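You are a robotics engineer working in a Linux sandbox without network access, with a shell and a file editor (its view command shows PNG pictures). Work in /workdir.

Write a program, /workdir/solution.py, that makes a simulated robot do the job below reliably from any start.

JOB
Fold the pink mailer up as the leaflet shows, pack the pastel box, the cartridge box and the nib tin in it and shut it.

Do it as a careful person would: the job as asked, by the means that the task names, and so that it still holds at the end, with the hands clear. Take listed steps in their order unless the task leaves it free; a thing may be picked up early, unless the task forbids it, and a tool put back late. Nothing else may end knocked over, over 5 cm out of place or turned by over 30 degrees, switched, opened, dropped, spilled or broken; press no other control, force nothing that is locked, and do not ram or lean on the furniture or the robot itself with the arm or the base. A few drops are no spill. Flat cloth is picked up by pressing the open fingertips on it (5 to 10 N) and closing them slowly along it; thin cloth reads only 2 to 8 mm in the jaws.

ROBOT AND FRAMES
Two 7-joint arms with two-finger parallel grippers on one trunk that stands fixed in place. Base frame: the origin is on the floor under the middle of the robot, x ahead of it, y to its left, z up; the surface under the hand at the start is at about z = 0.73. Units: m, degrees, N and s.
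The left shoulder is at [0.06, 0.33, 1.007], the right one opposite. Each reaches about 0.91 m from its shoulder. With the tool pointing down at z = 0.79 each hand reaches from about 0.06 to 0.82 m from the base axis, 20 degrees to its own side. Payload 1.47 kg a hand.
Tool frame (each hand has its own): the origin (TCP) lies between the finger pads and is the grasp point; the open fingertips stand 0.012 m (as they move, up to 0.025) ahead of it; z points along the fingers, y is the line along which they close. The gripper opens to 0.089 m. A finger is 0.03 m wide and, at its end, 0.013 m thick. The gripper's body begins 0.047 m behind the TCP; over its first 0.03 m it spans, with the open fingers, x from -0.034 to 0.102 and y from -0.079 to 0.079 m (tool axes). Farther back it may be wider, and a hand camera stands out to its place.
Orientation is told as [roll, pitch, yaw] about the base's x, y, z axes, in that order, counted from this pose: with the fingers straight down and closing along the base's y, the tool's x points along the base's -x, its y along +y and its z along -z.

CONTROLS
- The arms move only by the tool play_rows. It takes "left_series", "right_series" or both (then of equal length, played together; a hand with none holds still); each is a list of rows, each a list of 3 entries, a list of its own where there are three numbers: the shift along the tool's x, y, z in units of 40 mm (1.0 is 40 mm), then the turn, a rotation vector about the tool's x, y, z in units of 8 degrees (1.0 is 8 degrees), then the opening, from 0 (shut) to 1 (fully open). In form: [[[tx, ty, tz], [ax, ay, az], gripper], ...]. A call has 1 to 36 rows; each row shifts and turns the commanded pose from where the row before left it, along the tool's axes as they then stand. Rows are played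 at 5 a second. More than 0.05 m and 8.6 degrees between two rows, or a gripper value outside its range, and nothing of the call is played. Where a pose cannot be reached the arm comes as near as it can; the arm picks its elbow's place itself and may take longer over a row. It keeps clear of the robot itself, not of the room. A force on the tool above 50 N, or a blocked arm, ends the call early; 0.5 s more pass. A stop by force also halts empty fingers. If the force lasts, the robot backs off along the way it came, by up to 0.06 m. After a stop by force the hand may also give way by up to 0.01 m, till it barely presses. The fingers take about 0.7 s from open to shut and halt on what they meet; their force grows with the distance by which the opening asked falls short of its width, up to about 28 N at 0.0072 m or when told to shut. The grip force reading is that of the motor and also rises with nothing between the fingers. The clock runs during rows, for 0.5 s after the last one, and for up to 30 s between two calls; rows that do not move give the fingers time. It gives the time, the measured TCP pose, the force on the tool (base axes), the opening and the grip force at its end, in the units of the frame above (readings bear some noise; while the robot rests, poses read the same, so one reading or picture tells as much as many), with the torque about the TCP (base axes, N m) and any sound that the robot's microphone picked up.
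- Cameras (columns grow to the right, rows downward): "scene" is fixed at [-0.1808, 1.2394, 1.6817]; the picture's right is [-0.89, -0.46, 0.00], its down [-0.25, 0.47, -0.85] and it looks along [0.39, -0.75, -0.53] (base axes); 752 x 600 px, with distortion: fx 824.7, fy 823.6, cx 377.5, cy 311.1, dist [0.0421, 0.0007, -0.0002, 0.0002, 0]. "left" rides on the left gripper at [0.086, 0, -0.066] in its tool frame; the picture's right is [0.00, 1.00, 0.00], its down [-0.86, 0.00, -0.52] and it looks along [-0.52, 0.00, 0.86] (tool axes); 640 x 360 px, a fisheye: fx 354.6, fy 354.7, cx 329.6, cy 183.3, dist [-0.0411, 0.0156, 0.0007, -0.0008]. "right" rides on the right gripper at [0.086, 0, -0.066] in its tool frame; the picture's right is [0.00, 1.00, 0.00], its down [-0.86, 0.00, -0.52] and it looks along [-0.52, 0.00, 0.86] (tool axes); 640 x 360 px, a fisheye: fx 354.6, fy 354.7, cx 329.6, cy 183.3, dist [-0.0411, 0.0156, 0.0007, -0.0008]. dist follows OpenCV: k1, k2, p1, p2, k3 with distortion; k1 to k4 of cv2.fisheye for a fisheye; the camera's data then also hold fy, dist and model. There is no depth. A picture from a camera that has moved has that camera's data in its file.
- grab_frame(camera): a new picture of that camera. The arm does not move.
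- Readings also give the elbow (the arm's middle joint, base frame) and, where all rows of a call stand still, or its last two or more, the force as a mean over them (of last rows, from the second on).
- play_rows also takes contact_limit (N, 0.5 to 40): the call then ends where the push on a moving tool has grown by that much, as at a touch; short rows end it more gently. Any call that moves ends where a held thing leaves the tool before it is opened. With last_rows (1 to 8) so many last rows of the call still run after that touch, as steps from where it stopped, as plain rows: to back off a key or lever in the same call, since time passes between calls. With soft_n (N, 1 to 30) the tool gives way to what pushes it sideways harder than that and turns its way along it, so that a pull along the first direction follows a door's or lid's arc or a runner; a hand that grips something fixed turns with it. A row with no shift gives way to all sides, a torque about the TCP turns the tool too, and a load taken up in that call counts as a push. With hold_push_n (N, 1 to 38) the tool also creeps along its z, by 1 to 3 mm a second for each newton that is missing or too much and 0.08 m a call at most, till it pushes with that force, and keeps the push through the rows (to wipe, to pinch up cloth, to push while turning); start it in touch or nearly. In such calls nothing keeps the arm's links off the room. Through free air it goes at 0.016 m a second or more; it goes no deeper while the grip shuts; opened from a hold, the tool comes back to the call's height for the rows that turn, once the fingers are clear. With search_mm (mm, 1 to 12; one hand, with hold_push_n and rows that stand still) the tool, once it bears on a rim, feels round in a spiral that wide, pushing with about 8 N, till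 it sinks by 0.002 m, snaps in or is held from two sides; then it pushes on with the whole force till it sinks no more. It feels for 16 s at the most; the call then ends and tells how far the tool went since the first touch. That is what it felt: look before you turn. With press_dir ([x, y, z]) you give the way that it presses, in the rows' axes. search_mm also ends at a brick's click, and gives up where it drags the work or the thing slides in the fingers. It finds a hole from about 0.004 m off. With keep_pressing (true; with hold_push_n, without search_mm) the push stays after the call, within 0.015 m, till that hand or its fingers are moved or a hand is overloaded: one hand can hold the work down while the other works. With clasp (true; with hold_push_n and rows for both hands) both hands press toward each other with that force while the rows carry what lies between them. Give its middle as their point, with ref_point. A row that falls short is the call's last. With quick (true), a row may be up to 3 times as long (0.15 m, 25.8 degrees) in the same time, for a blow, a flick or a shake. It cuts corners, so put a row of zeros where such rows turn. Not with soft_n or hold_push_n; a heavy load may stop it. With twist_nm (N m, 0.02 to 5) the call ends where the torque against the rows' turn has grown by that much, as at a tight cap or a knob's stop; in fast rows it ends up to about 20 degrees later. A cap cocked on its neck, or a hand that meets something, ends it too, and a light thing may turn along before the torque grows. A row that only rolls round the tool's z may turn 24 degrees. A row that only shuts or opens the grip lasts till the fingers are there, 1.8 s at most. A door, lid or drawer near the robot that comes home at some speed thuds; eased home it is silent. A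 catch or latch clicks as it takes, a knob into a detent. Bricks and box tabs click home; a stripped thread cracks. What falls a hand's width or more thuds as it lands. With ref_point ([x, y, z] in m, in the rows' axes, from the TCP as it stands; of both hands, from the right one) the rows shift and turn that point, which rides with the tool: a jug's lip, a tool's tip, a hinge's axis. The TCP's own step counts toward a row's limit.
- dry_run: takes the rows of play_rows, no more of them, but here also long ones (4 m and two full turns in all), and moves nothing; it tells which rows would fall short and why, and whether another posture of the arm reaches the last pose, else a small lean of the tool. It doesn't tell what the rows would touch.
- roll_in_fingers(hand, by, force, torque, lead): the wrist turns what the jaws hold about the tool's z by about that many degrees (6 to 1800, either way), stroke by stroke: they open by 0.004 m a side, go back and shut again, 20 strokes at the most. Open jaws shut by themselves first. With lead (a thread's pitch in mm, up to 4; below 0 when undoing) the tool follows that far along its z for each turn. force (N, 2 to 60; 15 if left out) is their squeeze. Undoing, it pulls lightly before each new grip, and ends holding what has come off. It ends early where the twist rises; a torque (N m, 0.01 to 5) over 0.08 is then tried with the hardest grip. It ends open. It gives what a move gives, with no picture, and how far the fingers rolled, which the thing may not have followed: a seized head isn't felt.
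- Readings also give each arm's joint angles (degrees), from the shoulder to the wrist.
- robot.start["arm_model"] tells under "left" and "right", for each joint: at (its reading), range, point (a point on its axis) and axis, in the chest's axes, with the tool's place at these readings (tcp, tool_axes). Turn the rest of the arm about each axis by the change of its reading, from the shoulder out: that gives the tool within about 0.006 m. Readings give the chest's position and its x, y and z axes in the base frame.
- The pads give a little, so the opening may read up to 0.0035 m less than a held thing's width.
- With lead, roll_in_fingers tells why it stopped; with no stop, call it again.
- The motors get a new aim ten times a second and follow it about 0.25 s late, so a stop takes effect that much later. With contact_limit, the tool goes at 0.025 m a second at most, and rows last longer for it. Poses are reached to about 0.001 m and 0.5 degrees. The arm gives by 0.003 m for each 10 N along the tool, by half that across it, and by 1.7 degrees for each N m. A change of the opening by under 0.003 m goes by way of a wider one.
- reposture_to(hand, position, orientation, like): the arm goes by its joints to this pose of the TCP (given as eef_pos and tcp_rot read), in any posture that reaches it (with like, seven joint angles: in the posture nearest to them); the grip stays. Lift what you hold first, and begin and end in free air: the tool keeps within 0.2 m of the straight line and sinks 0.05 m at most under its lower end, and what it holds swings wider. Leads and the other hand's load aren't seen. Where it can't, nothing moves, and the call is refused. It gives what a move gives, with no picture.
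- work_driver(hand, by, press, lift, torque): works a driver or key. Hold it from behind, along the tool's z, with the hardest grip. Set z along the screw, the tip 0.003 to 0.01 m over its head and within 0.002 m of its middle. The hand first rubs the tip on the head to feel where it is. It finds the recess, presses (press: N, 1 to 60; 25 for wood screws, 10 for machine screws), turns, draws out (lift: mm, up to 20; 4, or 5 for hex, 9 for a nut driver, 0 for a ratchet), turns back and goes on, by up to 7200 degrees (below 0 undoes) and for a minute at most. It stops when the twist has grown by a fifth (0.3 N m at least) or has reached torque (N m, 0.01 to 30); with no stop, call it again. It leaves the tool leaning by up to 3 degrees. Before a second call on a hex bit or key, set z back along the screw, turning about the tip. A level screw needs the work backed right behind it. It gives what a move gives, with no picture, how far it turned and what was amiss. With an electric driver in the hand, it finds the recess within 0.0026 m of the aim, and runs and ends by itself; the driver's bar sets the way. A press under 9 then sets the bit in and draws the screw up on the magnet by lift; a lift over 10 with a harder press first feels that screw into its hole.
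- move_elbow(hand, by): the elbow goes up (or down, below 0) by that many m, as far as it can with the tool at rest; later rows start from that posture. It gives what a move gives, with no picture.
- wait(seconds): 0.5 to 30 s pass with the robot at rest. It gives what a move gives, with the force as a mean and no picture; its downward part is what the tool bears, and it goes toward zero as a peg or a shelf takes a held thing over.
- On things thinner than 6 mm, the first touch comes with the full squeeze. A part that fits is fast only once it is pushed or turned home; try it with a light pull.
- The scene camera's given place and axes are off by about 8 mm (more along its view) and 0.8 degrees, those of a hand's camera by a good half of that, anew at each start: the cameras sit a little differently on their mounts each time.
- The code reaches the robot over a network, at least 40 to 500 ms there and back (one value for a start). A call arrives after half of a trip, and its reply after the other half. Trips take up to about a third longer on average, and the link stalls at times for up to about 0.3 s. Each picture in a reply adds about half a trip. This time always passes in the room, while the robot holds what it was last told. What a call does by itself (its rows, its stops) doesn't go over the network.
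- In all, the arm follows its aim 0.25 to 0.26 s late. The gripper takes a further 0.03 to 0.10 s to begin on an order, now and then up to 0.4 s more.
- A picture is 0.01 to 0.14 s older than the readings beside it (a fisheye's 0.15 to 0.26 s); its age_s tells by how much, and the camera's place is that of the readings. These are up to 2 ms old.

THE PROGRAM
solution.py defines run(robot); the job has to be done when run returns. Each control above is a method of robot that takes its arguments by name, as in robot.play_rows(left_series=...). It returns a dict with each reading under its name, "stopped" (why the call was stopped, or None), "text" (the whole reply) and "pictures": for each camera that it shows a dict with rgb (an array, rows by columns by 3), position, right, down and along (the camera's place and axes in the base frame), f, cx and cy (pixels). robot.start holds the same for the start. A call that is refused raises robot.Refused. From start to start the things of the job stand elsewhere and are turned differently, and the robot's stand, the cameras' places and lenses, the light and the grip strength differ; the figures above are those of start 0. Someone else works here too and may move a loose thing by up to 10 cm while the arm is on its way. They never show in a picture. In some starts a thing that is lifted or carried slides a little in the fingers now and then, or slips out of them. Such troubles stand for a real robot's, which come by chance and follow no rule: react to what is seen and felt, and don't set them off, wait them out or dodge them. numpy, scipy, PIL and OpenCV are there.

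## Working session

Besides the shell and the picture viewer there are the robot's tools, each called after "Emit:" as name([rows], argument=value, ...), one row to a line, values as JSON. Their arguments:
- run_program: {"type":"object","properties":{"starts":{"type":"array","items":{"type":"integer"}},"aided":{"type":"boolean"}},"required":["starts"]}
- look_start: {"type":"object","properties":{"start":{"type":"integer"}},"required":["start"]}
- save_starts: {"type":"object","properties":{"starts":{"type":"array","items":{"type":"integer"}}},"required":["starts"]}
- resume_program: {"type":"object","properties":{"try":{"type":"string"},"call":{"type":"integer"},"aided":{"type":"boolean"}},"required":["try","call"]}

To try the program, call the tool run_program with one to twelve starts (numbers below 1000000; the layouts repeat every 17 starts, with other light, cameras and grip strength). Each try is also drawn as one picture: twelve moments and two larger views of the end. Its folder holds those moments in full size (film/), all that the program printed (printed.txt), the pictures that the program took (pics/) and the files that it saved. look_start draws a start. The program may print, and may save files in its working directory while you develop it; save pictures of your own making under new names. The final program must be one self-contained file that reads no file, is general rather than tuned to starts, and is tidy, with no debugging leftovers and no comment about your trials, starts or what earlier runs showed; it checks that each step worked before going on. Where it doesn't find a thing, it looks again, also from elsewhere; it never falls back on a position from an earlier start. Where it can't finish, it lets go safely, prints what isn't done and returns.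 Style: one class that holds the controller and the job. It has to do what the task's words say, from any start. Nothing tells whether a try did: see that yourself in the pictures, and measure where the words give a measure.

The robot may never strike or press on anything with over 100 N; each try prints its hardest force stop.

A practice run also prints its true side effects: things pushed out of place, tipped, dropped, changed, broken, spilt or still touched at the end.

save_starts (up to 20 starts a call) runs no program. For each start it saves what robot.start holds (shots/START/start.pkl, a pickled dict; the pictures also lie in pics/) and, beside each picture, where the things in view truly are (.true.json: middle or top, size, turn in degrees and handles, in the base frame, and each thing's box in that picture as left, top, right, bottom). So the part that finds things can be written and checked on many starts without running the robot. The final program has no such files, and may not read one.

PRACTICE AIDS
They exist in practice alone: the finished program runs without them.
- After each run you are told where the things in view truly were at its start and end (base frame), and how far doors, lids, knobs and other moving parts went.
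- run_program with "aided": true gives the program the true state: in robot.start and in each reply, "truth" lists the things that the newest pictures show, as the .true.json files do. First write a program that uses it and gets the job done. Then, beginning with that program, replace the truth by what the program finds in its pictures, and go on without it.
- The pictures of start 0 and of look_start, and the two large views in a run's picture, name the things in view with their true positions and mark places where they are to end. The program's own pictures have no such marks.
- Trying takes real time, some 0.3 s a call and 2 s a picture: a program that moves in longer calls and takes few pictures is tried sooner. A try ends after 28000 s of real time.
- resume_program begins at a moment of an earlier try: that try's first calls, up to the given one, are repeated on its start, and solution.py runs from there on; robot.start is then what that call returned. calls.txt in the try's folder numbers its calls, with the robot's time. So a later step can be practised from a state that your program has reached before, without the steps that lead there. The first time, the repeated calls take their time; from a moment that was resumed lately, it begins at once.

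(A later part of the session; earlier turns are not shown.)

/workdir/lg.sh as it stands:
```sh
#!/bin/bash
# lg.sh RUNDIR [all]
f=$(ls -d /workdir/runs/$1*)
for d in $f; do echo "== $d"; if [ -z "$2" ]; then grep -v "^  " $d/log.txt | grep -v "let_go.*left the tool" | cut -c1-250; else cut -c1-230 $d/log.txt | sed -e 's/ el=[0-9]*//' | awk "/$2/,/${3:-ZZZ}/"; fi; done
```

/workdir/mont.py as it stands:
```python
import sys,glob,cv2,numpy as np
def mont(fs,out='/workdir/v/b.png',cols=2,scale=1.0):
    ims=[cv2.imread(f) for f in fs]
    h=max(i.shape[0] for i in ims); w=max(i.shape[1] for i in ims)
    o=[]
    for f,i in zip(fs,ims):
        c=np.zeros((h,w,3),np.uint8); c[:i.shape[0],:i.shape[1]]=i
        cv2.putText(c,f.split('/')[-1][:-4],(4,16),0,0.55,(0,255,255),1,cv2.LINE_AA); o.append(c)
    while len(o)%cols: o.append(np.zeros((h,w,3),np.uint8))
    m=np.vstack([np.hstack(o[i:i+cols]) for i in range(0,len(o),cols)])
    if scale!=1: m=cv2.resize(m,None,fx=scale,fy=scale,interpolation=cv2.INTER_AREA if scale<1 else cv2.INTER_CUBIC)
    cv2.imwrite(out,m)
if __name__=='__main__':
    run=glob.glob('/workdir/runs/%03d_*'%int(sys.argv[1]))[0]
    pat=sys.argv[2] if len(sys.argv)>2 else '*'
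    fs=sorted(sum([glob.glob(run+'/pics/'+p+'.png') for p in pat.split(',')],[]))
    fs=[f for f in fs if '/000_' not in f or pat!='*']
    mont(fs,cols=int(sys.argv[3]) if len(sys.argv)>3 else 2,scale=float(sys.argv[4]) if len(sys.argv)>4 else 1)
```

```bash
cd /workdir; cut -c1-200 runs/131_start51/log.txt | head -50; ./lg.sh 131_start61 'after fold_side ..right' Traceback | cut -c1-220;  ./lg.sh 131_start62 | awk '/after fold_lid_flaps/,0' | cut -c1-180; python3 -c "
from mont import mont
import glob
mont(sorted(glob.glob('runs/131_start51/pics/*t.png'))[2:8],cols=2)"
```

```text
  1 l t=4 fly:402<make_way:413 tip=[400.1 430.5 278.8] err=[ 0.   0.5 -1.2] F=[ 0.2  0.4 -0.3] gap=88.6 q=[2, -25, -15, 132, -6, 73, 80] el=1295 oF=[ 0.4 -0.1  0. ]
  2 l t=8 fly:402<circle:582 tip=[329.3 109.9 299. ] err=[-0.7 -0.1 -1. ] F=[-0.2 -0.4  0.1] gap=88.6 q=[79, -31, -31, 129, -16, 79, -125] el=1280 oF=[ 0.1  0.5 -0.1]
  3 r t=12 fly:402<make_way:413 tip=[ 399.2 -430.7  279.8] err=[-0.8 -0.7 -0.2] F=[-0.3 -0.4  0.3] gap=88.6 q=[-149, 32, 142, 131, -20, 77, 92] el=1277 oF=[-0.2 -0.  -0.4]
  4 r t=16 make_way:415<limber:419 tip=[ 400.4 -429.8  280.3] err=[0.4 0.2 0.3] F=[-0.2  0.  -0.7] gap=88.6 q=[-18, -24, 2, 131, 0, 73, 73] el=1295 oF=[ 0.5 -0.6  0.7]
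  5 r t=21 fly:402<circle:582 tip=[ 329.8 -239.4  299.8] err=[-0.2  0.6 -0.2] F=[-0.2 -0.   0.1] gap=88.6 q=[53, -43, -24, 137, -16, 84, -143] el=1252 oF=[ 0.  -0.   0.1]
  8 l t=25 fly:402<circle:582 tip=[499.2 109.8 299.8] err=[-0.8 -0.2 -0.2] F=[-0.1  0.1 -0.1] gap=88.6 q=[42, 2, -15, 102, 1, 76, 116] el=1298 oF=[-0.2  0.1  0.2]
  9 r t=30 fly:402<circle:582 tip=[ 499.4 -239.5  300.3] err=[-0.6  0.5  0.3] F=[ 0.2 -0.1  0.1] gap=88.6 q=[6, -6, 5, 111, 0, 75, 101] el=1304 oF=[-0.1 -0.1 -0. ]
  12 l t=33 fly:402<circle:582 tip=[569.7 109.4 299.8] err=[-0.3 -0.6 -0.2] F=[ 0.2  0.1 -0.1] gap=88.6 q=[32, 16, -10, 85, 3, 80, 22] el=1274 oF=[-0.1 -0.2  0. ]
  13 r t=36 fly:402<circle:582 tip=[ 570.7 -239.4  300.1] err=[0.7 0.6 0.1] F=[-0.  -0.1 -0.1] gap=88.6 q=[6, 8, 5, 95, -1, 77, 10] el=1290 oF=[-0.1 -0.  -0.1]
SEE 15 r calibrate:600<survey:619 [ 829.2 -122.    27.7] err None q=0.00/14.3 
  16 l t=45 fly:402<circle:582 tip=[-201.2  333.3  299.4] err=[-1.1 -0.5 -0.6] F=[-0.2 -0.1 -0. ] gap=88.6 q=[23, 5, 7, 99, -1, 76, -150] el=1291 oF=[ 0.4 -0.2 -0.2]
  17 r t=49 fly:402<circle:582 tip=[-363.7   24.   300.8] err=[-0.7 -0.   0.8] F=[-0.1  0.2 -0. ] gap=88.6 q=[4, -8, 3, 113, 1, 75, -173] el=1300 oF=[0.  0.  0.4]
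  20 l t=54 fly:402<circle:582 tip=[-135.5  299.5  299.5] err=[-0.3 -0.3 -0.5] F=[ 0.2  0.  -0.1] gap=88.6 q=[39, 19, -16, 81, 5, 81, 113] el=1268 oF=[-0.1 -0.2 -0.1]
  21 r t=58 fly:402<circle:582 tip=[-297.6  -10.2  300.1] err=[ 0.6 -0.2  0.1] F=[-0.2 -0.1  0.2] gap=88.6 q=[4, 7, 4, 96, 0, 77, 97] el=1291 oF=[ 0.  -0.1  0.1]
  24 l t=61 fly:402<circle:582 tip=[-135.5  299.1  299.1] err=[-0.2 -0.6 -0.9] F=[-0.   0.1  0.1] gap=88.6 q=[30, 18, -5, 81, 1, 80, 26] el=1271 oF=[ 0.1 -0.  -0.1]
  25 r t=64 fly:402<circle:582 tip=[-297.8  -10.4  300. ] err=[ 0.4 -0.3  0. ] F=[-0.1  0.1 -0.1] gap=88.6 q=[0, 7, 8, 96, -1, 77, 7] el=1290 oF=[-0.   0.1  0.1]
SEE 27 r calibrate:600<survey:619 [847.4  -8.2 142.2] err None q=0.61/13.7 
  28 l t=71 fly:402<circle:582 tip=[292.9  74.7 299.6] err=[-0.1 -0.2 -0.4] F=[-0.1 -0.3  0.1] gap=88.6 q=[14, 15, 11, 86, -3, 79, -155] el=1276 oF=[-0.  -0.2  0. ]
  29 r t=75 fly:402<circle:582 tip=[ 77.7 351.5 300.5] err=[-0.6  0.1  0.5] F=[ 0.2 -0.2 -0.2] gap=88.6 q=[-6, 8, 18, 95, -2, 77, -168] el=1289 oF=[ 0.3 -0.2  0.1]
  32 l t=80 fly:402<circle:582 tip=[292.4  74.5 299.3] err=[-0.5 -0.5 -0.7] F=[-0.   0.2 -0.1] gap=88.6 q=[37, 16, -17, 86, 5, 79, 110] el=1275 oF=[-0.   0.1 -0. ]
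  33 r t=84 fly:402<circle:582 tip=[ 78.1 352.1 299.8] err=[-0.3  0.6 -0.2] F=[-0.1 -0.2  0.1] gap=88.6 q=[8, 8, 2, 96, 0, 77, 101] el=1293 oF=[-0.   0.3 -0.1]
  36 l t=87 fly:402<circle:582 tip=[292.2  75.5 299.6] err=[-0.8  0.6 -0.4] F=[ 0.2  0.2 -0.1] gap=88.6 q=[29, 16, -7, 85, 2, 80, 22] el=1275 oF=[ 0.  -0.1 -0. ]
  37 r t=90 fly:402<circle:582 tip=[ 78.1 350.8 300. ] err=[-0.2 -0.6  0. ] F=[-0.1 -0.2 -0.4] gap=88.6 q=[4, 8, 7, 95, -1, 77, 11] el=1291 oF=[-0.1  0.1  0.2]
SEE 39 r calibrate:600<survey:619 [842.2  -6.8 143.7] err None q=0.67/10.7 
!  Traceback (most recent call last):
  File "solution.py", line 1535, in go
    _,f,*a=S[s.stage]; f(*a); s.stage+=1; s.mark('after %s %s'%(f.__name__,a))
                       ~^^^^
  File "solution.py", line 1264, in prepare
    self.survey()
    ~~~~~~~~~~~^^
  File "solution.py", line 619, in survey
    pictures = self.calibrate(500 - 65j, 300)
  File "solution.py", line 605, in calibrate
    raise RuntimeError('the flat mailer was not found')
RuntimeError: the flat mailer was not found

== /workdir/runs/131_start61
MARK after fold_side ['right'] call 264 t 649.8 wall 666
  265 r t=653 fly:402<hold_side:1151 tip=[194.2 -22.1  99.8] err=[-0.3  0.  -0.2] F=[ 0.1 -0.2  0.5] gap=33.9 q=[-15, -9, 14, 152, 8, 23, 168] oF=[-0.2  0.5 -0.1]
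  266 r t=657 hold_side:1152<fold_lid_flaps:1329 tip=[ 84.3 -21.5  29.6] err=[-0.1  0.4  0.2] F=[-0.2 -0.  -0.2] gap=9.9 q=[-99, -13, 120, 150, 36, 12, 165] oF=[ 0.1 -0.   0.2]
  267 r t=658 hold_side:1153<fold_lid_flaps:1329 tip=[ 84.3 -21.2  29.5] err=[-0.2  0.7  2.1] F=[ 0.1 -4.3  7.7] gap=9.9 q=[-99, -14, 120, 150, 36, 12, 165] oF=[ 0.2 -0.  -0.4]
  268 l t=660 fly:402<fold_lid_flaps:1330 tip=[-139.3  -69.9  195.7] err=[ 0.7  0.1 -1.6] F=[-0.  -0.1 -0.1] gap=89.0 q=[39, 4, 6, 117, -1, 59, 174] oF=[ 0.6 -3.2  8.4]
SEE 269 l fold_lid_flaps:1330 [ 484.  -144.5  -86.5] err None q=0.93/0.3 fw=81/ bw=89/ l=2/ rfe=97/ rbe=85/ row=88/ rwt=85/ riw=97/ lfe=93/ lbe=83/ low=88/ lwt=83/ liw=97/
  270 l t=662 from_side:1163<fold_lid_flaps:1331 tip=[-239.9   40.1  242.4] err=[0.1 0.1 0.1] F=[ 0.1  0.1 -0.1] gap=89.0 q=[27, 6, 0, 106, 0, 67, 121] oF=[ 0.6 -2.7  7.8]
  271 l t=664 from_side:1164<fold_lid_flaps:1331 tip=[-170.8   67.8  179.7] err=[-0.8 -0.1 -0.5] F=[ 0.2 -0.1 -0.2] gap=43.7 q=[10, 23, -3, 121, 91, 76, 43] oF=[ 1.  -2.1  6.4]
  272 l t=667 fold_tuck:1173<fold_lid_flaps:1333 tip=[-59.1  72.6 180.6] err=[-5.2  4.9  3.6] F=[-9.2  0.4  6.8] gap=0.0 q=[17, 28, 4, 112, 100, 65, 45] oF=[ 6.5 -0.2  6.7]
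!  Traceback (most recent call last):
MARK after fold_lid_flaps [] call 317 t 838.1 wall 853
SEE 319 l steady_box:1344<pack_thing:1351 [469.4 -82.3 -86.8] err None q=0.94/0.3 fw=84/ bw=86/ l=-2/ t=53/ rfe=94/ rbe=85/ row=86/ rwt=87/ riw=97/ rwi=87/ lfe=93/ lbe=82/ low=88/ 
SEE 325 l steady_box:1346<pack_thing:1351 [470.2 -83.1 -86.9] err None q=0.93/0.3 fw=84/ bw=87/ l=-1/ t=56/ rfe=95/ rbe=85/ row=87/ rwt=85/ riw=97/ rwi=93/ lfe=94/ lbe=86/ low=88/ 
THING 327 pastel box pick:727<pack_thing:1354 [678.1 324.2  89.7] 0.97 None
!  329 left pick:734<pack_thing:1354 stopped in row 4 (left hand): the force on the tool changed by as much as was asked; the commanded pose now lies on the row's line, as far alon
THING 333 pastel box pick:727<pack_thing:1354 [741.5 367.2  90.3] 0.97 None
THING 335 pastel box pick:727<pack_thing:1354 [738.2 371.3  90.7] 0.97 None
THING 348 pastel box packed_at:799<pack_thing:1357 [471.8 -67.6   3.5] 0.92 None
THING 357 pastel box packed_at:799<pack_aside:1372 [473.2 -40.3   2.1] 0.94 None
THING 359 nib tin pick:727<pack_thing:1354 [693.8 145.4  90.1] 0.92 None
THING 372 nib tin packed_at:799<pack_thing:1357 [ 468.7 -106.1    0. ] 0.86 None
THING 381 nib tin packed_at:799<pack_aside:1372 [ 472.8 -128.9   -2.5] 0.84 None
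THING 390 nib tin packed_at:799<pack_aside:1372 [ 473.6 -130.2   -2.6] 0.83 None
THING 392 cartridge box pick:727<pack_thing:1354 [682.7 241.   90. ] 0.96 None
!  401 left set_down:746<stow:786 stopped in row 3 (left hand): the force on the tool changed by as much as was asked; the commanded pose now lies on the row's line, as far along a
THING 406 cartridge box packed_at:799<pack_thing:1357 [470.8 -89.6   0.7] 0.91 None
MARK after pack [] call 407 t 1023.5 wall 1096
SEE 411 l shut:1382 [472.3 -80.8 -86.2] err None q=0.95/0.3 fw=84/ bw=81/ l=-1/ t=58/ rfe=95/ rbe=85/ row=88/ rwt=87/ riw=97/ rwi=98/ lfe=94/ lbe=80/ low=88/ lwt=83/ liw=97/ lwi=10
!  415 left shut_lid:1228<shut:1383 stopped in row 5 (left hand): the held thing left the tool; the commanded pose is now the measured one
SEE 428 r shut:1385 [471.7 -80.8 -85.4] err None q=0.96/0.3 fw=89/ bw=89/ l=113/ t=88/ rfe=91/ rbe=84/ row=90/ rwt=83/ riw=97/ rwi=94/ lfe=96/ lbe=86/ low=88/ lwt=84/ liw=97/ lwi=9
MARK after shut [] call 429 t 1073.3 wall 1156
PEEK 431 end None tilt None 
```

View /workdir/v/b.png

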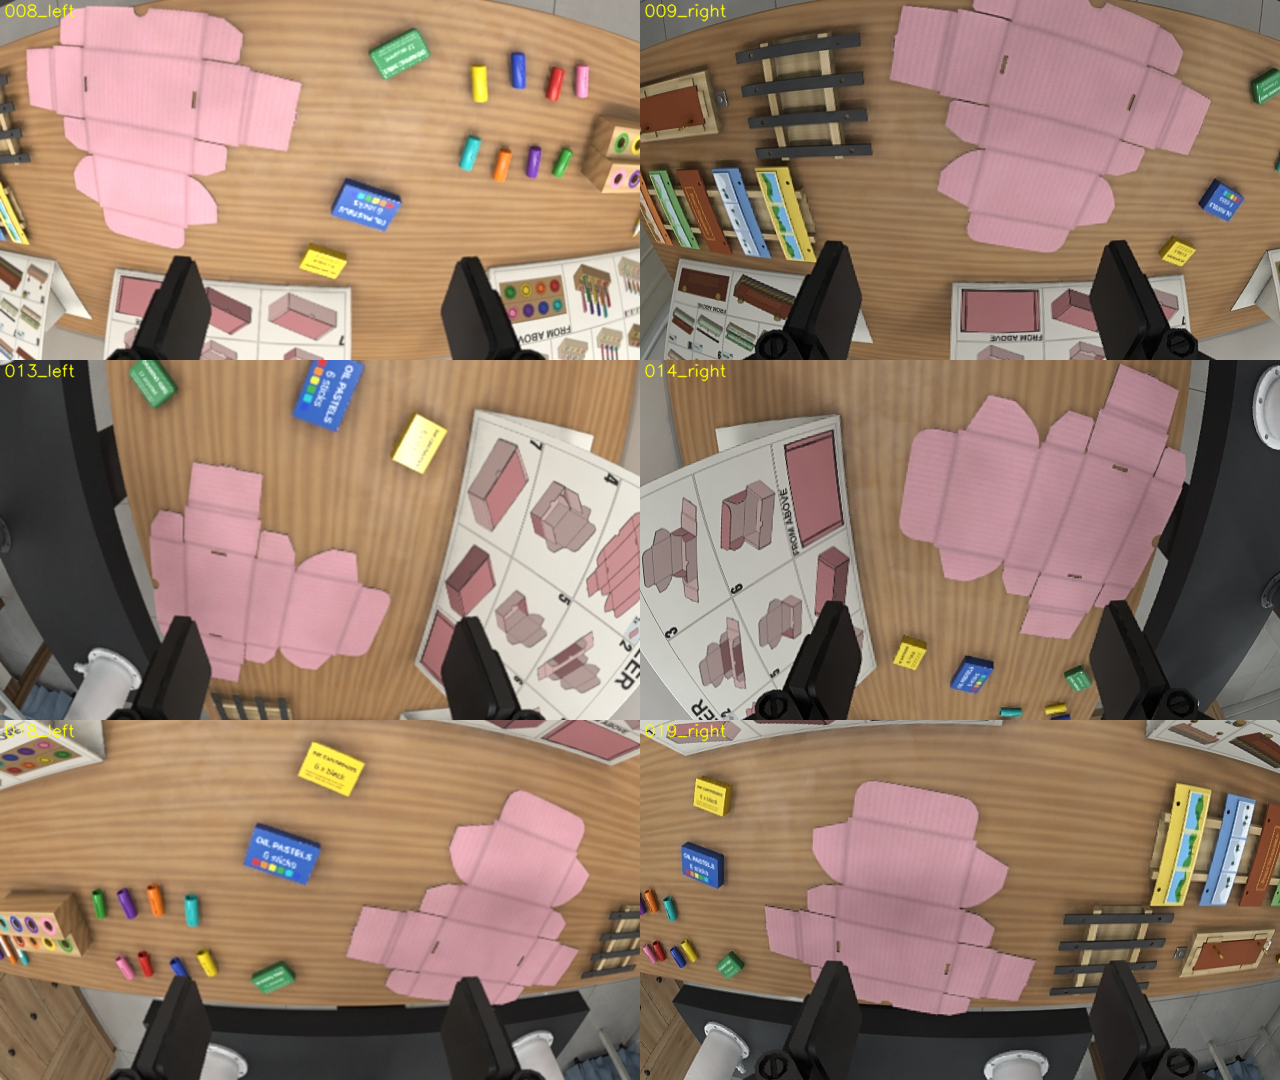

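```bash
cd /workdir; ls; wc -l job.py dev.py; cat mk.sh; cat lg.sh
```

```text
__pycache__
aims
cam.py
core.py
dev.py
geo0.py
grip.py
job.py
job_v1.py
job_v2.py
job_v3.py
job_v4.py
job_v5.py
job_v6.py
kin.py
lg.sh
lib.py
mk.sh
mont.py
off.py
pics
push.py
runs
rv.py
shots
sim.py
solution.py
st.py
start0
t0.py
t1.py
t2.py
t3.py
t4.py
t5.py
t6.py
t7.py
t8.py
v
 1419 job.py
  120 dev.py
 1539 total
#!/bin/bash
# mk.sh final | log | dev N
cd /workdir
if [ "$1" = final ]; then grep -v "self.debug" job.py > solution.py
elif [ "$1" = log ]; then (cat job.py; grep -v "^from job" dev.py; printf "\n\ndef run(robot):\n    Dev(robot).go(${2:-10})\n") > solution.py
else printf "import sys\nsys.path.insert(0, '/workdir')\nfrom dev import Dev\n\n\ndef run(robot):\n    Dev(robot).go($2)\n" > solution.py; fi
#!/bin/bash
# lg.sh RUNDIR [all]
f=$(ls -d /workdir/runs/$1*)
for d in $f; do echo "== $d"; if [ -z "$2" ]; then grep -v "^  " $d/log.txt | grep -v "let_go.*left the tool" | cut -c1-250; else cut -c1-230 $d/log.txt | sed -e 's/ el=[0-9]*//' | awk "/$2/,/${3:-ZZZ}/"; fi; done
```

```bash
cd /workdir; sed -n 1,480p job.py
```

```text
import re
from collections import namedtuple
from contextlib import suppress
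from itertools import product

import cv2
import numpy as np
from scipy import ndimage
from scipy.optimize import minimize
from scipy.spatial.transform import Rotation

Pose = namedtuple('Pose', 'p R gap step', defaults=(25,))
Frame = namedtuple('Frame', 'origin axes')
Picture = namedtuple('Picture', 'hand lens camera tint kind blush')

HANDS = ('left', 'right')
OTHER = {'left': 'right', 'right': 'left'}
SIDE = {'left': -1, 'right': 1}
SHOULDER = {'left': np.array([60., 330., 0.]), 'right': np.array([60., -330., 0.])}
UP = np.array([0., 0., 1.])
TOOL_DOWN = np.diag([-1., 1., -1.])
OPEN = 88.8
CARD = 2.6

THINGS = {'pastel box': (78, 50, 18), 'cartridge box': (58, 40, 17), 'nib tin': (60, 36, 17)}

# The flat blank in mm: x to its right side, y toward its lid, from the middle of its floor.
# Each panel has its parent and its outline, which runs anticlockwise and begins with the crease.
PANELS = {
    'floor': (None, [(-88, -49), (88, -49), (88, 49), (-88, 49)]),
    'front wall': ('floor', [(85, -49), (-85, -49), (-85, -104), (-10, -104), (-7, -97), (0, -94), (7, -97), (10, -104),
                             (85, -104)]),
    'back wall': ('floor', [(-85, 49), (85, 49), (85, 104), (-85, 104)]),
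    'lid': ('back wall', [(-77.3, 104), (77.3, 104), (77.3, 198.5), (-77.3, 198.5)]),
    'tuck': ('lid', [(-73, 198.5), (73, 198.5), (73, 228), (70.5, 238), (63, 245.5), (53, 248), (-53, 248), (-63, 245.5),
                     (-70.5, 238), (-73, 228)]),
    'right front ear': ('front wall', [(85, -51.5), (85, -102), (106, -100.5), (130, -85), (130, -56), (126, -52)]),
    'right back ear': ('back wall', [(85, 102), (85, 51.5), (126, 52), (130, 56), (130, 85), (106, 100.5)]),
    'right outer wall': ('floor', [(88, 50), (88, -50), (143, -50), (143, 50)]),
    'right wall top': ('right outer wall', [(143, 46.5), (143, -46.5), (150, -46.5), (150, 46.5)]),
    'right inner wall': ('right wall top', [(150, 46.5), (150, -46.5), (203.5, -43), (203.5, -10), (205.5, -9), (205.5, 9),
                                            (203.5, 10), (203.5, 43)]),
    'right wing': ('lid', [(77.3, 192), (77.3, 107), (92, 110), (107, 124), (123.5, 148), (123.5, 177)])}
PANELS.update({name.replace('right', 'left'):
               (parent.replace('right', 'left'), [(-x, y) for x, y in ring[1::-1] + ring[:1:-1]])
               for name, (parent, ring) in PANELS.items() if 'right' in name})
HALF_OUTLINE = [(85, -104), (85, -102), (106, -100.5), (130, -85), (130, -51), (143, -50), (150, -46.5), (203.5, -43),
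                (203.5, 43), (150, 46.5), (143, 50), (130, 51), (130, 85), (106, 100.5), (85, 103), (77.3, 107),
                (92, 110), (107, 124), (123.5, 148), (123.5, 177), (77.3, 192), (73, 198.5), (73, 228), (67, 242),
                (53, 248)]
OUTLINE = np.array(HALF_OUTLINE + [(-x, y) for x, y in HALF_OUTLINE[::-1]])
# Where a finger can push the blank: x, y, the middle heading of the push and how far it may stray from that.
PINS = [(145, 57.3, 225, 45), (145, -57.3, 135, 45), (112, 108, 182, 42), (92.3, 198.8, 216, 36), (183, 51.5, 266, 10),
        (183, -51.5, 94, 10), (45, -110.8, 90, 10), (30, 254.8, 270, 10), (218.5, 28, 180, 10), (218.5, -28, 180, 10)]
BALANCE = 49j
GYRATION = 122
CELL = 4
MAP_CORNER = 100 - 800j
MAP_SHAPE = (250, 400)
MAP = MAP_CORNER + CELL * (np.arange(MAP_SHAPE[0])[:, None] + 0.5 + 1j * (np.arange(MAP_SHAPE[1]) + 0.5))


def require(condition, trouble):
    if not condition:
        raise RuntimeError(trouble)


def vec(*values):
    return np.array(values, float)


def cos(angle):
    return np.cos(np.radians(angle))


def sin(angle):
    return np.sin(np.radians(angle))


def heading(angle):
    return vec(cos(angle), sin(angle), 0)


def azimuth(v):
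    return np.degrees(np.arctan2(v[1], v[0]))


def wrap(angle):
    return (angle + 180) % 360 - 180


def flat(v):
    """A point or direction as a complex number in the table's plane."""
    return complex(v[0], v[1])


def turn(axis, angle):
    return Rotation.from_rotvec(np.asarray(axis, float) * angle, degrees=True).as_matrix()


def rotvec(R):
    return Rotation.from_matrix(R).as_rotvec(degrees=True)


def ahead(gap):
    """How far the fingertips stand ahead of the TCP at this opening."""
    return np.sqrt(55 ** 2 - (gap / 2 - 8.9) ** 2) - 29.85


def tip(pose):
    return pose.p + pose.R[:, 2] * ahead(pose.gap)


def shifted(pose, by, step=25):
    return Pose(pose.p + by, pose.R, pose.gap, step)


def point(frame, *local):
    return frame.origin + frame.axes @ vec(*local)


def inner(frame, x, y, angle):
    """A frame that stands at (x, y) of another, turned by the angle."""
    return Frame(point(frame, x, y, 0), frame.axes @ turn(UP, angle))


def stance(frame, spot, camera, lean=(0, 0), gap=0, part=(0, 0), step=25):
    """The pose that puts a part of the fingertips (an offset from their middle) on a spot of the frame.

    camera is the heading of the camera's side, lean how far the wrist leans toward the frame's x and y.
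    """
    side, up = frame.axes @ heading(camera), frame.axes[:, 2]
    tilt = turn(np.cross(up, frame.axes @ vec(*lean, 0)), 1)
    R = tilt @ np.stack([side, np.cross(side, up), -up], 1)
    return Pose(point(frame, *spot) - tilt @ frame.axes @ vec(*part, 0) - R[:, 2] * ahead(gap), R, gap, step)


def swung(pose, hinge, angle, step=25):
    """The pose carried round a crease: the frame's y axis, turning from its x toward its z."""
    spin, pivot = turn(np.cross(hinge.axes[:, 0], hinge.axes[:, 2]), angle), point(hinge, 0, 0, CARD / 2)
    return Pose(pivot + spin @ (pose.p - pivot), spin @ pose.R, pose.gap, step)


def on_flap(angle, length, depth):
    """Where an upright finger's inner edge stands to hold a flap at this angle, reaching so deep past its end."""
    reach = (length * cos(angle), length * sin(angle) - depth) if angle < 90 else \
        ((length - depth) * cos(angle), (length - depth) * sin(angle))
    return reach[0] + CARD / 2 * sin(angle), 0, reach[1] + CARD / 2 * (1 - cos(angle))


def along_outline(corners, spacing):
    """Evenly spaced points round a polygon, as complex numbers."""
    ring = np.r_[corners, corners[:1]] @ (1, 1j)
    run = np.r_[0, np.cumsum(abs(np.diff(ring)))]
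    return np.interp(np.arange(0, run[-1], spacing), run, ring)


def footprint(frame, outline, margin=0):
    """The cells of the map that an outline in this frame covers, or comes within the margin of."""
    cells = (flat(frame.origin) + flat(frame.axes[:, 0]) * (outline @ (1, 1j)) - MAP_CORNER) / CELL
    mask = cv2.fillPoly(np.zeros(MAP_SHAPE, np.uint8), [np.c_[cells.imag, cells.real].astype(np.int32)], 1)
    return distances(mask > 0) <= margin


def sample_map(chart, spots):
    cells = (np.asarray(spots) - MAP_CORNER) / CELL
    return chart[np.clip(cells.real.astype(int), 0, MAP_SHAPE[0] - 1), np.clip(cells.imag.astype(int), 0, MAP_SHAPE[1] - 1)]


def distances(mask):
    return CELL * ndimage.distance_transform_edt(~mask)


def base_of(name):
    return vec((1, 1), (1, -1), (-1, -1), (-1, 1)) * THINGS[name][:2] / 2


def edge_marks(spacing):
    """Points along all panels' edges: each one's panel, its place and the edge's direction."""
    marks = []
    for number, (_, ring) in enumerate(PANELS.values()):
        for a, b in zip(ring, ring[1:] + ring[:1]):
            edge = vec(*b, 0) - vec(*a, 0)
            count = max(1, round(np.linalg.norm(edge) / spacing))
            marks += [(number, vec(*a, 0) + edge * (k + 0.5) / count, edge / np.linalg.norm(edge)) for k in range(count)]
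    return [np.array(column) for column in zip(*marks)]


MARK_PANEL, MARK_PLACE, MARK_WAY = edge_marks(5)


def panel_frames(box, folds):
    """The origins and axes that carry the flat panels to their places, for these angles of the creases."""
    frames = {None: Frame(point(box, 0, 0, CARD / 2), box.axes)}
    for name, (parent, ring) in PANELS.items():
        start, crease = vec(*ring[0], 0), vec(*ring[1], 0) - vec(*ring[0], 0)
        frames[name] = frames[parent]
        if folds.get(name):
            spin = turn(crease / np.linalg.norm(crease), folds[name])
            frames[name] = Frame(point(frames[parent], *(start - spin @ start)), frames[parent].axes @ spin)
    return Frame(*(np.array(column[1:]) for column in zip(*frames.values())))


def project(picture, mount, points):
    """The pixels of points in a hand's fisheye, whose mount is off by this shift and turn."""
    f, fy, cx, cy, dist = picture.lens
    seen = ((points - picture.camera.origin) @ picture.camera.axes - mount[:3]) @ turn(mount[3:], 1)
    radius = np.hypot(seen[..., 0], seen[..., 1]) + 1e-9
    angle = np.arctan2(radius, seen[..., 2])
    angle *= np.polyval([*dist[::-1], 1], np.minimum(angle, 1.4) ** 2)
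    return seen[..., :2] * (angle / radius)[..., None] * (f, fy) + (cx, cy)


def mark_pixels(picture, mount, frames, ahead_by=0):
    """Where the edge marks show, each on the face turned to the camera, and which face that is."""
    facing = np.sign(((picture.camera.origin - frames.origin) * frames.axes[:, :, 2]).sum(1))[MARK_PANEL]
    places = MARK_PLACE + ahead_by * MARK_WAY + np.outer(facing, UP * CARD / 2)
    return project(picture, mount, frames.origin[MARK_PANEL] + np.einsum('nij,nj->ni', frames.axes[MARK_PANEL], places)), facing


def silhouette(picture, pixels):
    mask = np.zeros(picture.kind.shape, np.uint8)
    for number in range(len(PANELS)):
        cv2.fillPoly(mask, [np.round(8 * pixels[MARK_PANEL == number]).astype(np.int32)], 1, shift=3)
    return mask


def sample(image, pixels, order=0):
    return ndimage.map_coordinates(image, [pixels[..., 1], pixels[..., 0]], order=order)


def match_edges(picture, mount, frames, reach):
    """Pairs marks on the mailer's silhouette with steps from pink to wood: gives the marks, normals and pixels."""
    pixels, facing = mark_pixels(picture, mount, frames)
    way = mark_pixels(picture, mount, frames, 1)[0] - pixels
    normals = way[:, ::-1] * (-1, 1) * (facing / np.linalg.norm(way, axis=1))[:, None]
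    mask = silhouette(picture, pixels)
    marks = np.flatnonzero(sum(sample(mask, pixels + k * normals) for k in (2.5, 4, 6)) == 0)
    offsets = np.arange(-reach - 6, reach + 7)
    lines = pixels[marks, None] + offsets[:, None] * normals[marks, None]
    kind, blush = sample(picture.kind, lines), sample(picture.blush, lines, 1)
    slope = np.maximum(0, np.roll(blush, 1, 1) - np.roll(blush, -1, 1))
    step = (np.roll(kind, 3, 1) > 0) & (np.roll(kind, -5, 1) < 0) & (abs(offsets) <= reach)
    merit = step * slope * (1 - 0.5 * (offsets / reach) ** 2)
    around = slope ** 2 * (abs(offsets - offsets[merit.argmax(1), None]) <= 2)
    found = merit.max(1, initial=0) > 0
    marks, shift = marks[found], around[found] @ offsets / around[found].sum(1)
    return marks, normals[marks], pixels[marks] + shift[:, None] * normals[marks]


def coloured(picture, name, glare):
    """The pixels that have a thing's colour; with glare, also the whitish ones that adjoin them."""
    red, blue, light = np.moveaxis(picture.tint, -1, 0)
    mask = {'pastel box': (blue > 0.45) & (red < -0.26) & (light > -1.2),
            'cartridge box': (red > -0.33) & ((blue < -0.28) | (red < -0.11) & (blue < 0.2) & (light > 0.3)) & (red < 0.05),
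            'nib tin': (red < -0.44) & (blue < 0.27) & (light > -1)}[name]
    if glare:
        mask = ndimage.binary_dilation(mask, iterations=30, mask=(red < -0.09) & (light > -0.4))
    return cv2.morphologyEx(mask.astype(np.uint8), cv2.MORPH_CLOSE, np.ones((5, 5), np.uint8))


def pushes():
    """Each push of the blank: the finger's spot, its way in, the push's direction and the blank's turn per mm."""
    found = []
    for x, y, middle, spread in PINS:
        for angle in np.linspace(middle - spread, middle + spread, 2 * (spread // 10) + 1):
            push = np.array([complex(x, y), complex(cos(middle), sin(middle)), complex(cos(angle), sin(angle))])
            found += [push, -push.conj()]
    spot, inward, direction = np.array(found).T
    return spot, inward, direction, ((spot - BALANCE).conj() * direction).imag / GYRATION ** 2


def pushed(middle, yaw, direction, curve, length):
    """Where a push leaves the blank's middle of balance, and its yaw in radians."""
    swing = curve * length
    return middle + direction * np.exp(1j * (yaw + swing / 2)) * length * np.sinc(swing / 2 / np.pi), yaw + swing


class MailerJob:
    def __init__(self, robot):
        self.robot = robot
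        self.reply = robot.start
        self.aim = {hand: self.measured(hand) for hand in HANDS}
        self.table = Frame(vec(0, 0, 730), np.eye(3))
        self.wood = {}
        self.mount = {hand: np.zeros(6) for hand in HANDS}
        self.box = None
        self.folds = {}
        self.things = {}
        self.parked = set()
        self.busy = set()
        self.load = {}
        self.clicks = 0
        self.lid_lean = 6

    # Controller

    def measured(self, hand):
        R = Rotation.from_euler('xyz', self.reply[hand + '_tcp_rot'], degrees=True).as_matrix() @ TOOL_DOWN
        return Pose(1000 * vec(*self.reply[hand + '_eef_pos']), R, 1000 * self.reply[hand + '_finger_gap'])

    def force(self, hand):
        return vec(*self.reply.get(hand + '_mean force', self.reply[hand + '_contact_force']))

    def route(self, hand, poses, swing=6):
        """One pose a row, from the present aim through the given poses."""
        path = [self.aim[hand]]
        for goal in poses:
            start = path[-1]
            spin = rotvec(start.R.T @ goal.R)
            rows = max(np.linalg.norm(goal.p - start.p) / goal.step, np.linalg.norm(spin) / swing)
            rows = max(1, int(np.ceil(rows - 1e-3)))
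            path += [Pose(start.p + (goal.p - start.p) * k / rows, start.R @ turn(spin, k / rows), goal.gap, goal.step)
                     for k in range(1, rows + 1)]
        return path[1:]

    def rows(self, hand, path):
        return [[(a.R.T @ (b.p - a.p) / 40).tolist(), (rotvec(a.R.T @ b.R) / 8).tolist(),
                 float(np.clip(b.gap / OPEN, 0, 1))] for a, b in zip([self.aim[hand]] + path, path)]

    def slacken(self, *hands):
        """After a stop the robot aims at the poses where the hands are."""
        for hand in hands:
            self.aim[hand] = self.measured(hand)._replace(gap=self.aim[hand].gap)

    def send(self, hand, path, **options):
        """Plays the rows; gives why they ended early, if they did."""
        self.reply = self.robot.play_rows(**{hand + '_series': self.rows(hand, path)}, **options)
        self.clicks += 'click' in self.reply['text']
        self.aim[hand] = path[-1]
        if self.reply['stopped']:
            self.slacken(*HANDS)
        elif 'short by' in self.reply['text']:
            self.slacken(hand)
            return 'out of reach'
        return self.reply['stopped']

    def move(self, hand, *poses, swing=6, rest=0, **options):
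        """Moves through the poses; gives None, or why the hand did not get there.

        Any stop slackens both hands, so a holding hand then takes up its aim again. The move goes on where card only slid
        off a finger, and once after a jolt from a loose thing.
        """
        path, jolts = self.route(hand, poses, swing), 0
        path += [path[-1]] * rest
        for _ in range(12):
            holding = self.aim[OTHER[hand]]
            trouble = self.send(hand, path[:36], **options)
            stopped, text = self.reply['stopped'], self.reply['text']
            if stopped and OTHER[hand] in self.busy:
                self.send(OTHER[hand], self.route(OTHER[hand], [self.aim[OTHER[hand]]] * 5 + [holding._replace(step=4)]))
            if hand in self.load and abs(self.measured(hand).gap - self.load[hand]) > 6:
                del self.load[hand]
                return 'dropped'
            row = re.search(r'row (\d+).*(left the tool|after the stop\);)', text) if stopped else None
            jolts += bool(row) and row[2] != 'left the tool'
            if row and jolts < 2:
                remaining = path[min(int(row[1]), len(path)) - 1:]
                path = self.route(hand, [remaining[0]._replace(step=min(8, remaining[0].step))], swing) + remaining[1:]
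            elif stopped or len(path) <= 36:
                return trouble
            else:
                path = self.route(hand, path[36:], swing)
        return 'stopped again and again'

    def home(self, hand, pose):
        """Goes to a pose in free air by the joints, in the arm's natural posture."""
        outward = azimuth(pose.p - SHOULDER[hand])
        like = [SIDE[hand] * outward, 10, 0, 120, 0, 50, -SIDE[hand] * wrap(azimuth(pose.R[:, 0]) - outward)]
        angles = Rotation.from_matrix(pose.R @ TOOL_DOWN).as_euler('xyz', degrees=True)
        pose = pose._replace(gap=self.aim[hand].gap)
        with suppress(self.robot.Refused):
            self.reply = self.robot.reposture_to(hand=hand, position=(pose.p / 1000).tolist(),
                                                 orientation=angles.tolist(), like=like)
            self.aim[hand] = pose
            if not self.reply['stopped'] and np.linalg.norm(self.measured(hand).p - pose.p) < 10:
                return
            self.slacken(*HANDS)
        self.move(hand, pose)

    def upright(self, hand, pose, height):
        axis = np.cross(pose.R[:, 2], -UP)
        R = turn(axis / max(np.linalg.norm(axis), 1e-9), np.degrees(np.arccos(min(1, -pose.R[2, 2])))) @ pose.R
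        spot = tip(pose)
        spot[2] = max(spot[2], self.table.origin[2] + height)
        reach = (spot - SHOULDER[hand]) * (1, 1, 0)
        spot -= reach * max(0, 1 - (700 - max(0, spot[2] - 830) / 3) / np.linalg.norm(reach))
        return Pose(spot + UP * ahead(pose.gap), R, pose.gap, 50)

    def fly(self, hand, goal, height, later=0, rest=0):
        """Rises to the height, turns the way that the wrist allows, crosses over and eases down to the goal."""
        a, b = self.upright(hand, self.aim[hand], height), self.upright(hand, goal, height)
        out_a, out_b = azimuth(a.p - SHOULDER[hand]), azimuth(b.p - SHOULDER[hand])
        twist = -SIDE[hand] * self.reply[hand + '_joint angles'][6]
        twist += wrap(azimuth(a.R[:, 0]) - out_a - twist)
        spin = wrap(azimuth(b.R[:, 0]) + later - out_b) - later - twist + wrap(out_b - out_a)
        rows = int(max(1, np.ceil(abs(spin) / 22), np.ceil(np.linalg.norm(b.p - a.p) / 50)))
        across = [Pose(a.p + (b.p - a.p) * k / rows, turn(UP, spin * k / rows) @ a.R, goal.gap, 50)
                  for k in range(1, rows + 1)]
        drop = tip(b)[2] - tip(goal)[2]
        down = [shifted(goal, UP * rise, 45) for rise in (drop, 70, 40, 20, 7, 0) if rise <= drop + 1e-6]
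        return self.move(hand, a, a, *across, *down, swing=22.5, rest=rest, quick=True)

    def splay(self, hand):
        """How far the upper arm has rolled from its natural posture; far from it, joints run out of range."""
        return abs(self.reply[hand + '_joint angles'][2])

    def make_way(self, hand):
        """Takes an idle hand far to its own side, where the arm also has room to swing back into its natural posture."""
        rest = stance(self.table, (400, -430 * SIDE[hand], 280), -90 * SIDE[hand], gap=OPEN)
        if hand not in self.busy:
            if np.linalg.norm(self.aim[hand].p - rest.p) > 20:
                self.fly(hand, rest, 280)
            if self.splay(hand) > 24:
                self.home(hand, rest)

    def limber(self, hand, limit=45):
        if self.splay(hand) > limit:
            self.make_way(hand)

    def trim(self, hand, pose):
        """Stands truly at a pose in free air; gives the offset of the aim that this takes."""
        offset = np.zeros(3)
        for _ in range(3):
            self.move(hand, shifted(pose, offset, pose.step), rest=1)
            miss = pose.p - self.measured(hand).p
            if np.linalg.norm(miss) < 1.2:
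                break
            offset += np.clip(miss, -5, 5)
        return offset

    def land(self, hand, pose, sink):
        """The poses that set the fingers down gently and push them in by sink, without a sideways thrust."""
        back = heading(azimuth(SHOULDER[hand] - pose.p))
        return [shifted(pose, 5 * UP, 8), shifted(pose, -2 * UP, 2), shifted(pose, (0.3 * back - UP) * sink, 2.5)]

    def hold(self, hand, pose, height, push=28):
        """Pins the card to the table with the shut fingers."""
        self.busy.add(hand)
        self.fly(hand, shifted(pose, -100 * pose.R[:, 2]), height)
        self.move(hand, shifted(pose, -20 * pose.R[:, 2], 20), *self.land(hand, pose, 5), rest=1)
        for tries in range(6):
            felt = self.force(hand)
            if tries > 1 and abs(felt[2] - push) < 5:
                break
            more = vec(felt[0] / 4, felt[1] / 4, (felt[2] - push) / 3)
            self.move(hand, shifted(self.aim[hand], np.clip(more, -6, 6), 2.5), rest=1)

    def dwell(self, seconds):
        """A crease takes its set only if it is held for a while."""
        self.reply = self.robot.wait(seconds=seconds)

    def press(self, hand, toward, newtons, give=0.4, most=12):
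        """Moves on toward something till it pushes back with this force; tells whether it does."""
        for _ in range(6):
            missing = newtons + self.force(hand) @ toward
            if abs(missing) < max(1, 0.2 * newtons):
                return True
            more = np.clip(missing * give, -3, min(3, most))
            most -= more
            if abs(more) < 0.2 or self.move(hand, shifted(self.aim[hand], toward * more, 1.5), rest=2):
                break
        return False

    # Seeing

    def picture(self, hand):
        return self.develop(hand, self.robot.grab_frame(camera=hand)['pictures'][hand])

    def develop(self, hand, shot):
        """Tells each pixel's tint against the table's wood, and whether it is pink (1), wood (-1) or neither."""
        rgb = shot['rgb'].astype(np.float32) + 4
        red, green, blue = np.moveaxis(np.log(cv2.GaussianBlur(rgb, (0, 0), 0.8)), -1, 0)
        tint = np.dstack([red - green, blue - green, green])
        if hand not in self.wood:
            self.wood[hand] = np.median(tint[(red - blue > 0.35) & (green - blue > 0.12) & (red - green > 0.08)], 0)
        tint -= self.wood[hand]
        lit = tint[..., 2] > -1.1
        pink = lit & (abs(tint[..., 0] - 0.15) < 0.25) & (abs(tint[..., 1] - 0.39) < 0.19)
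        wood = lit & (abs(tint[..., 0] - 0.03) < 0.14) & (abs(tint[..., 1]) < 0.18)
```

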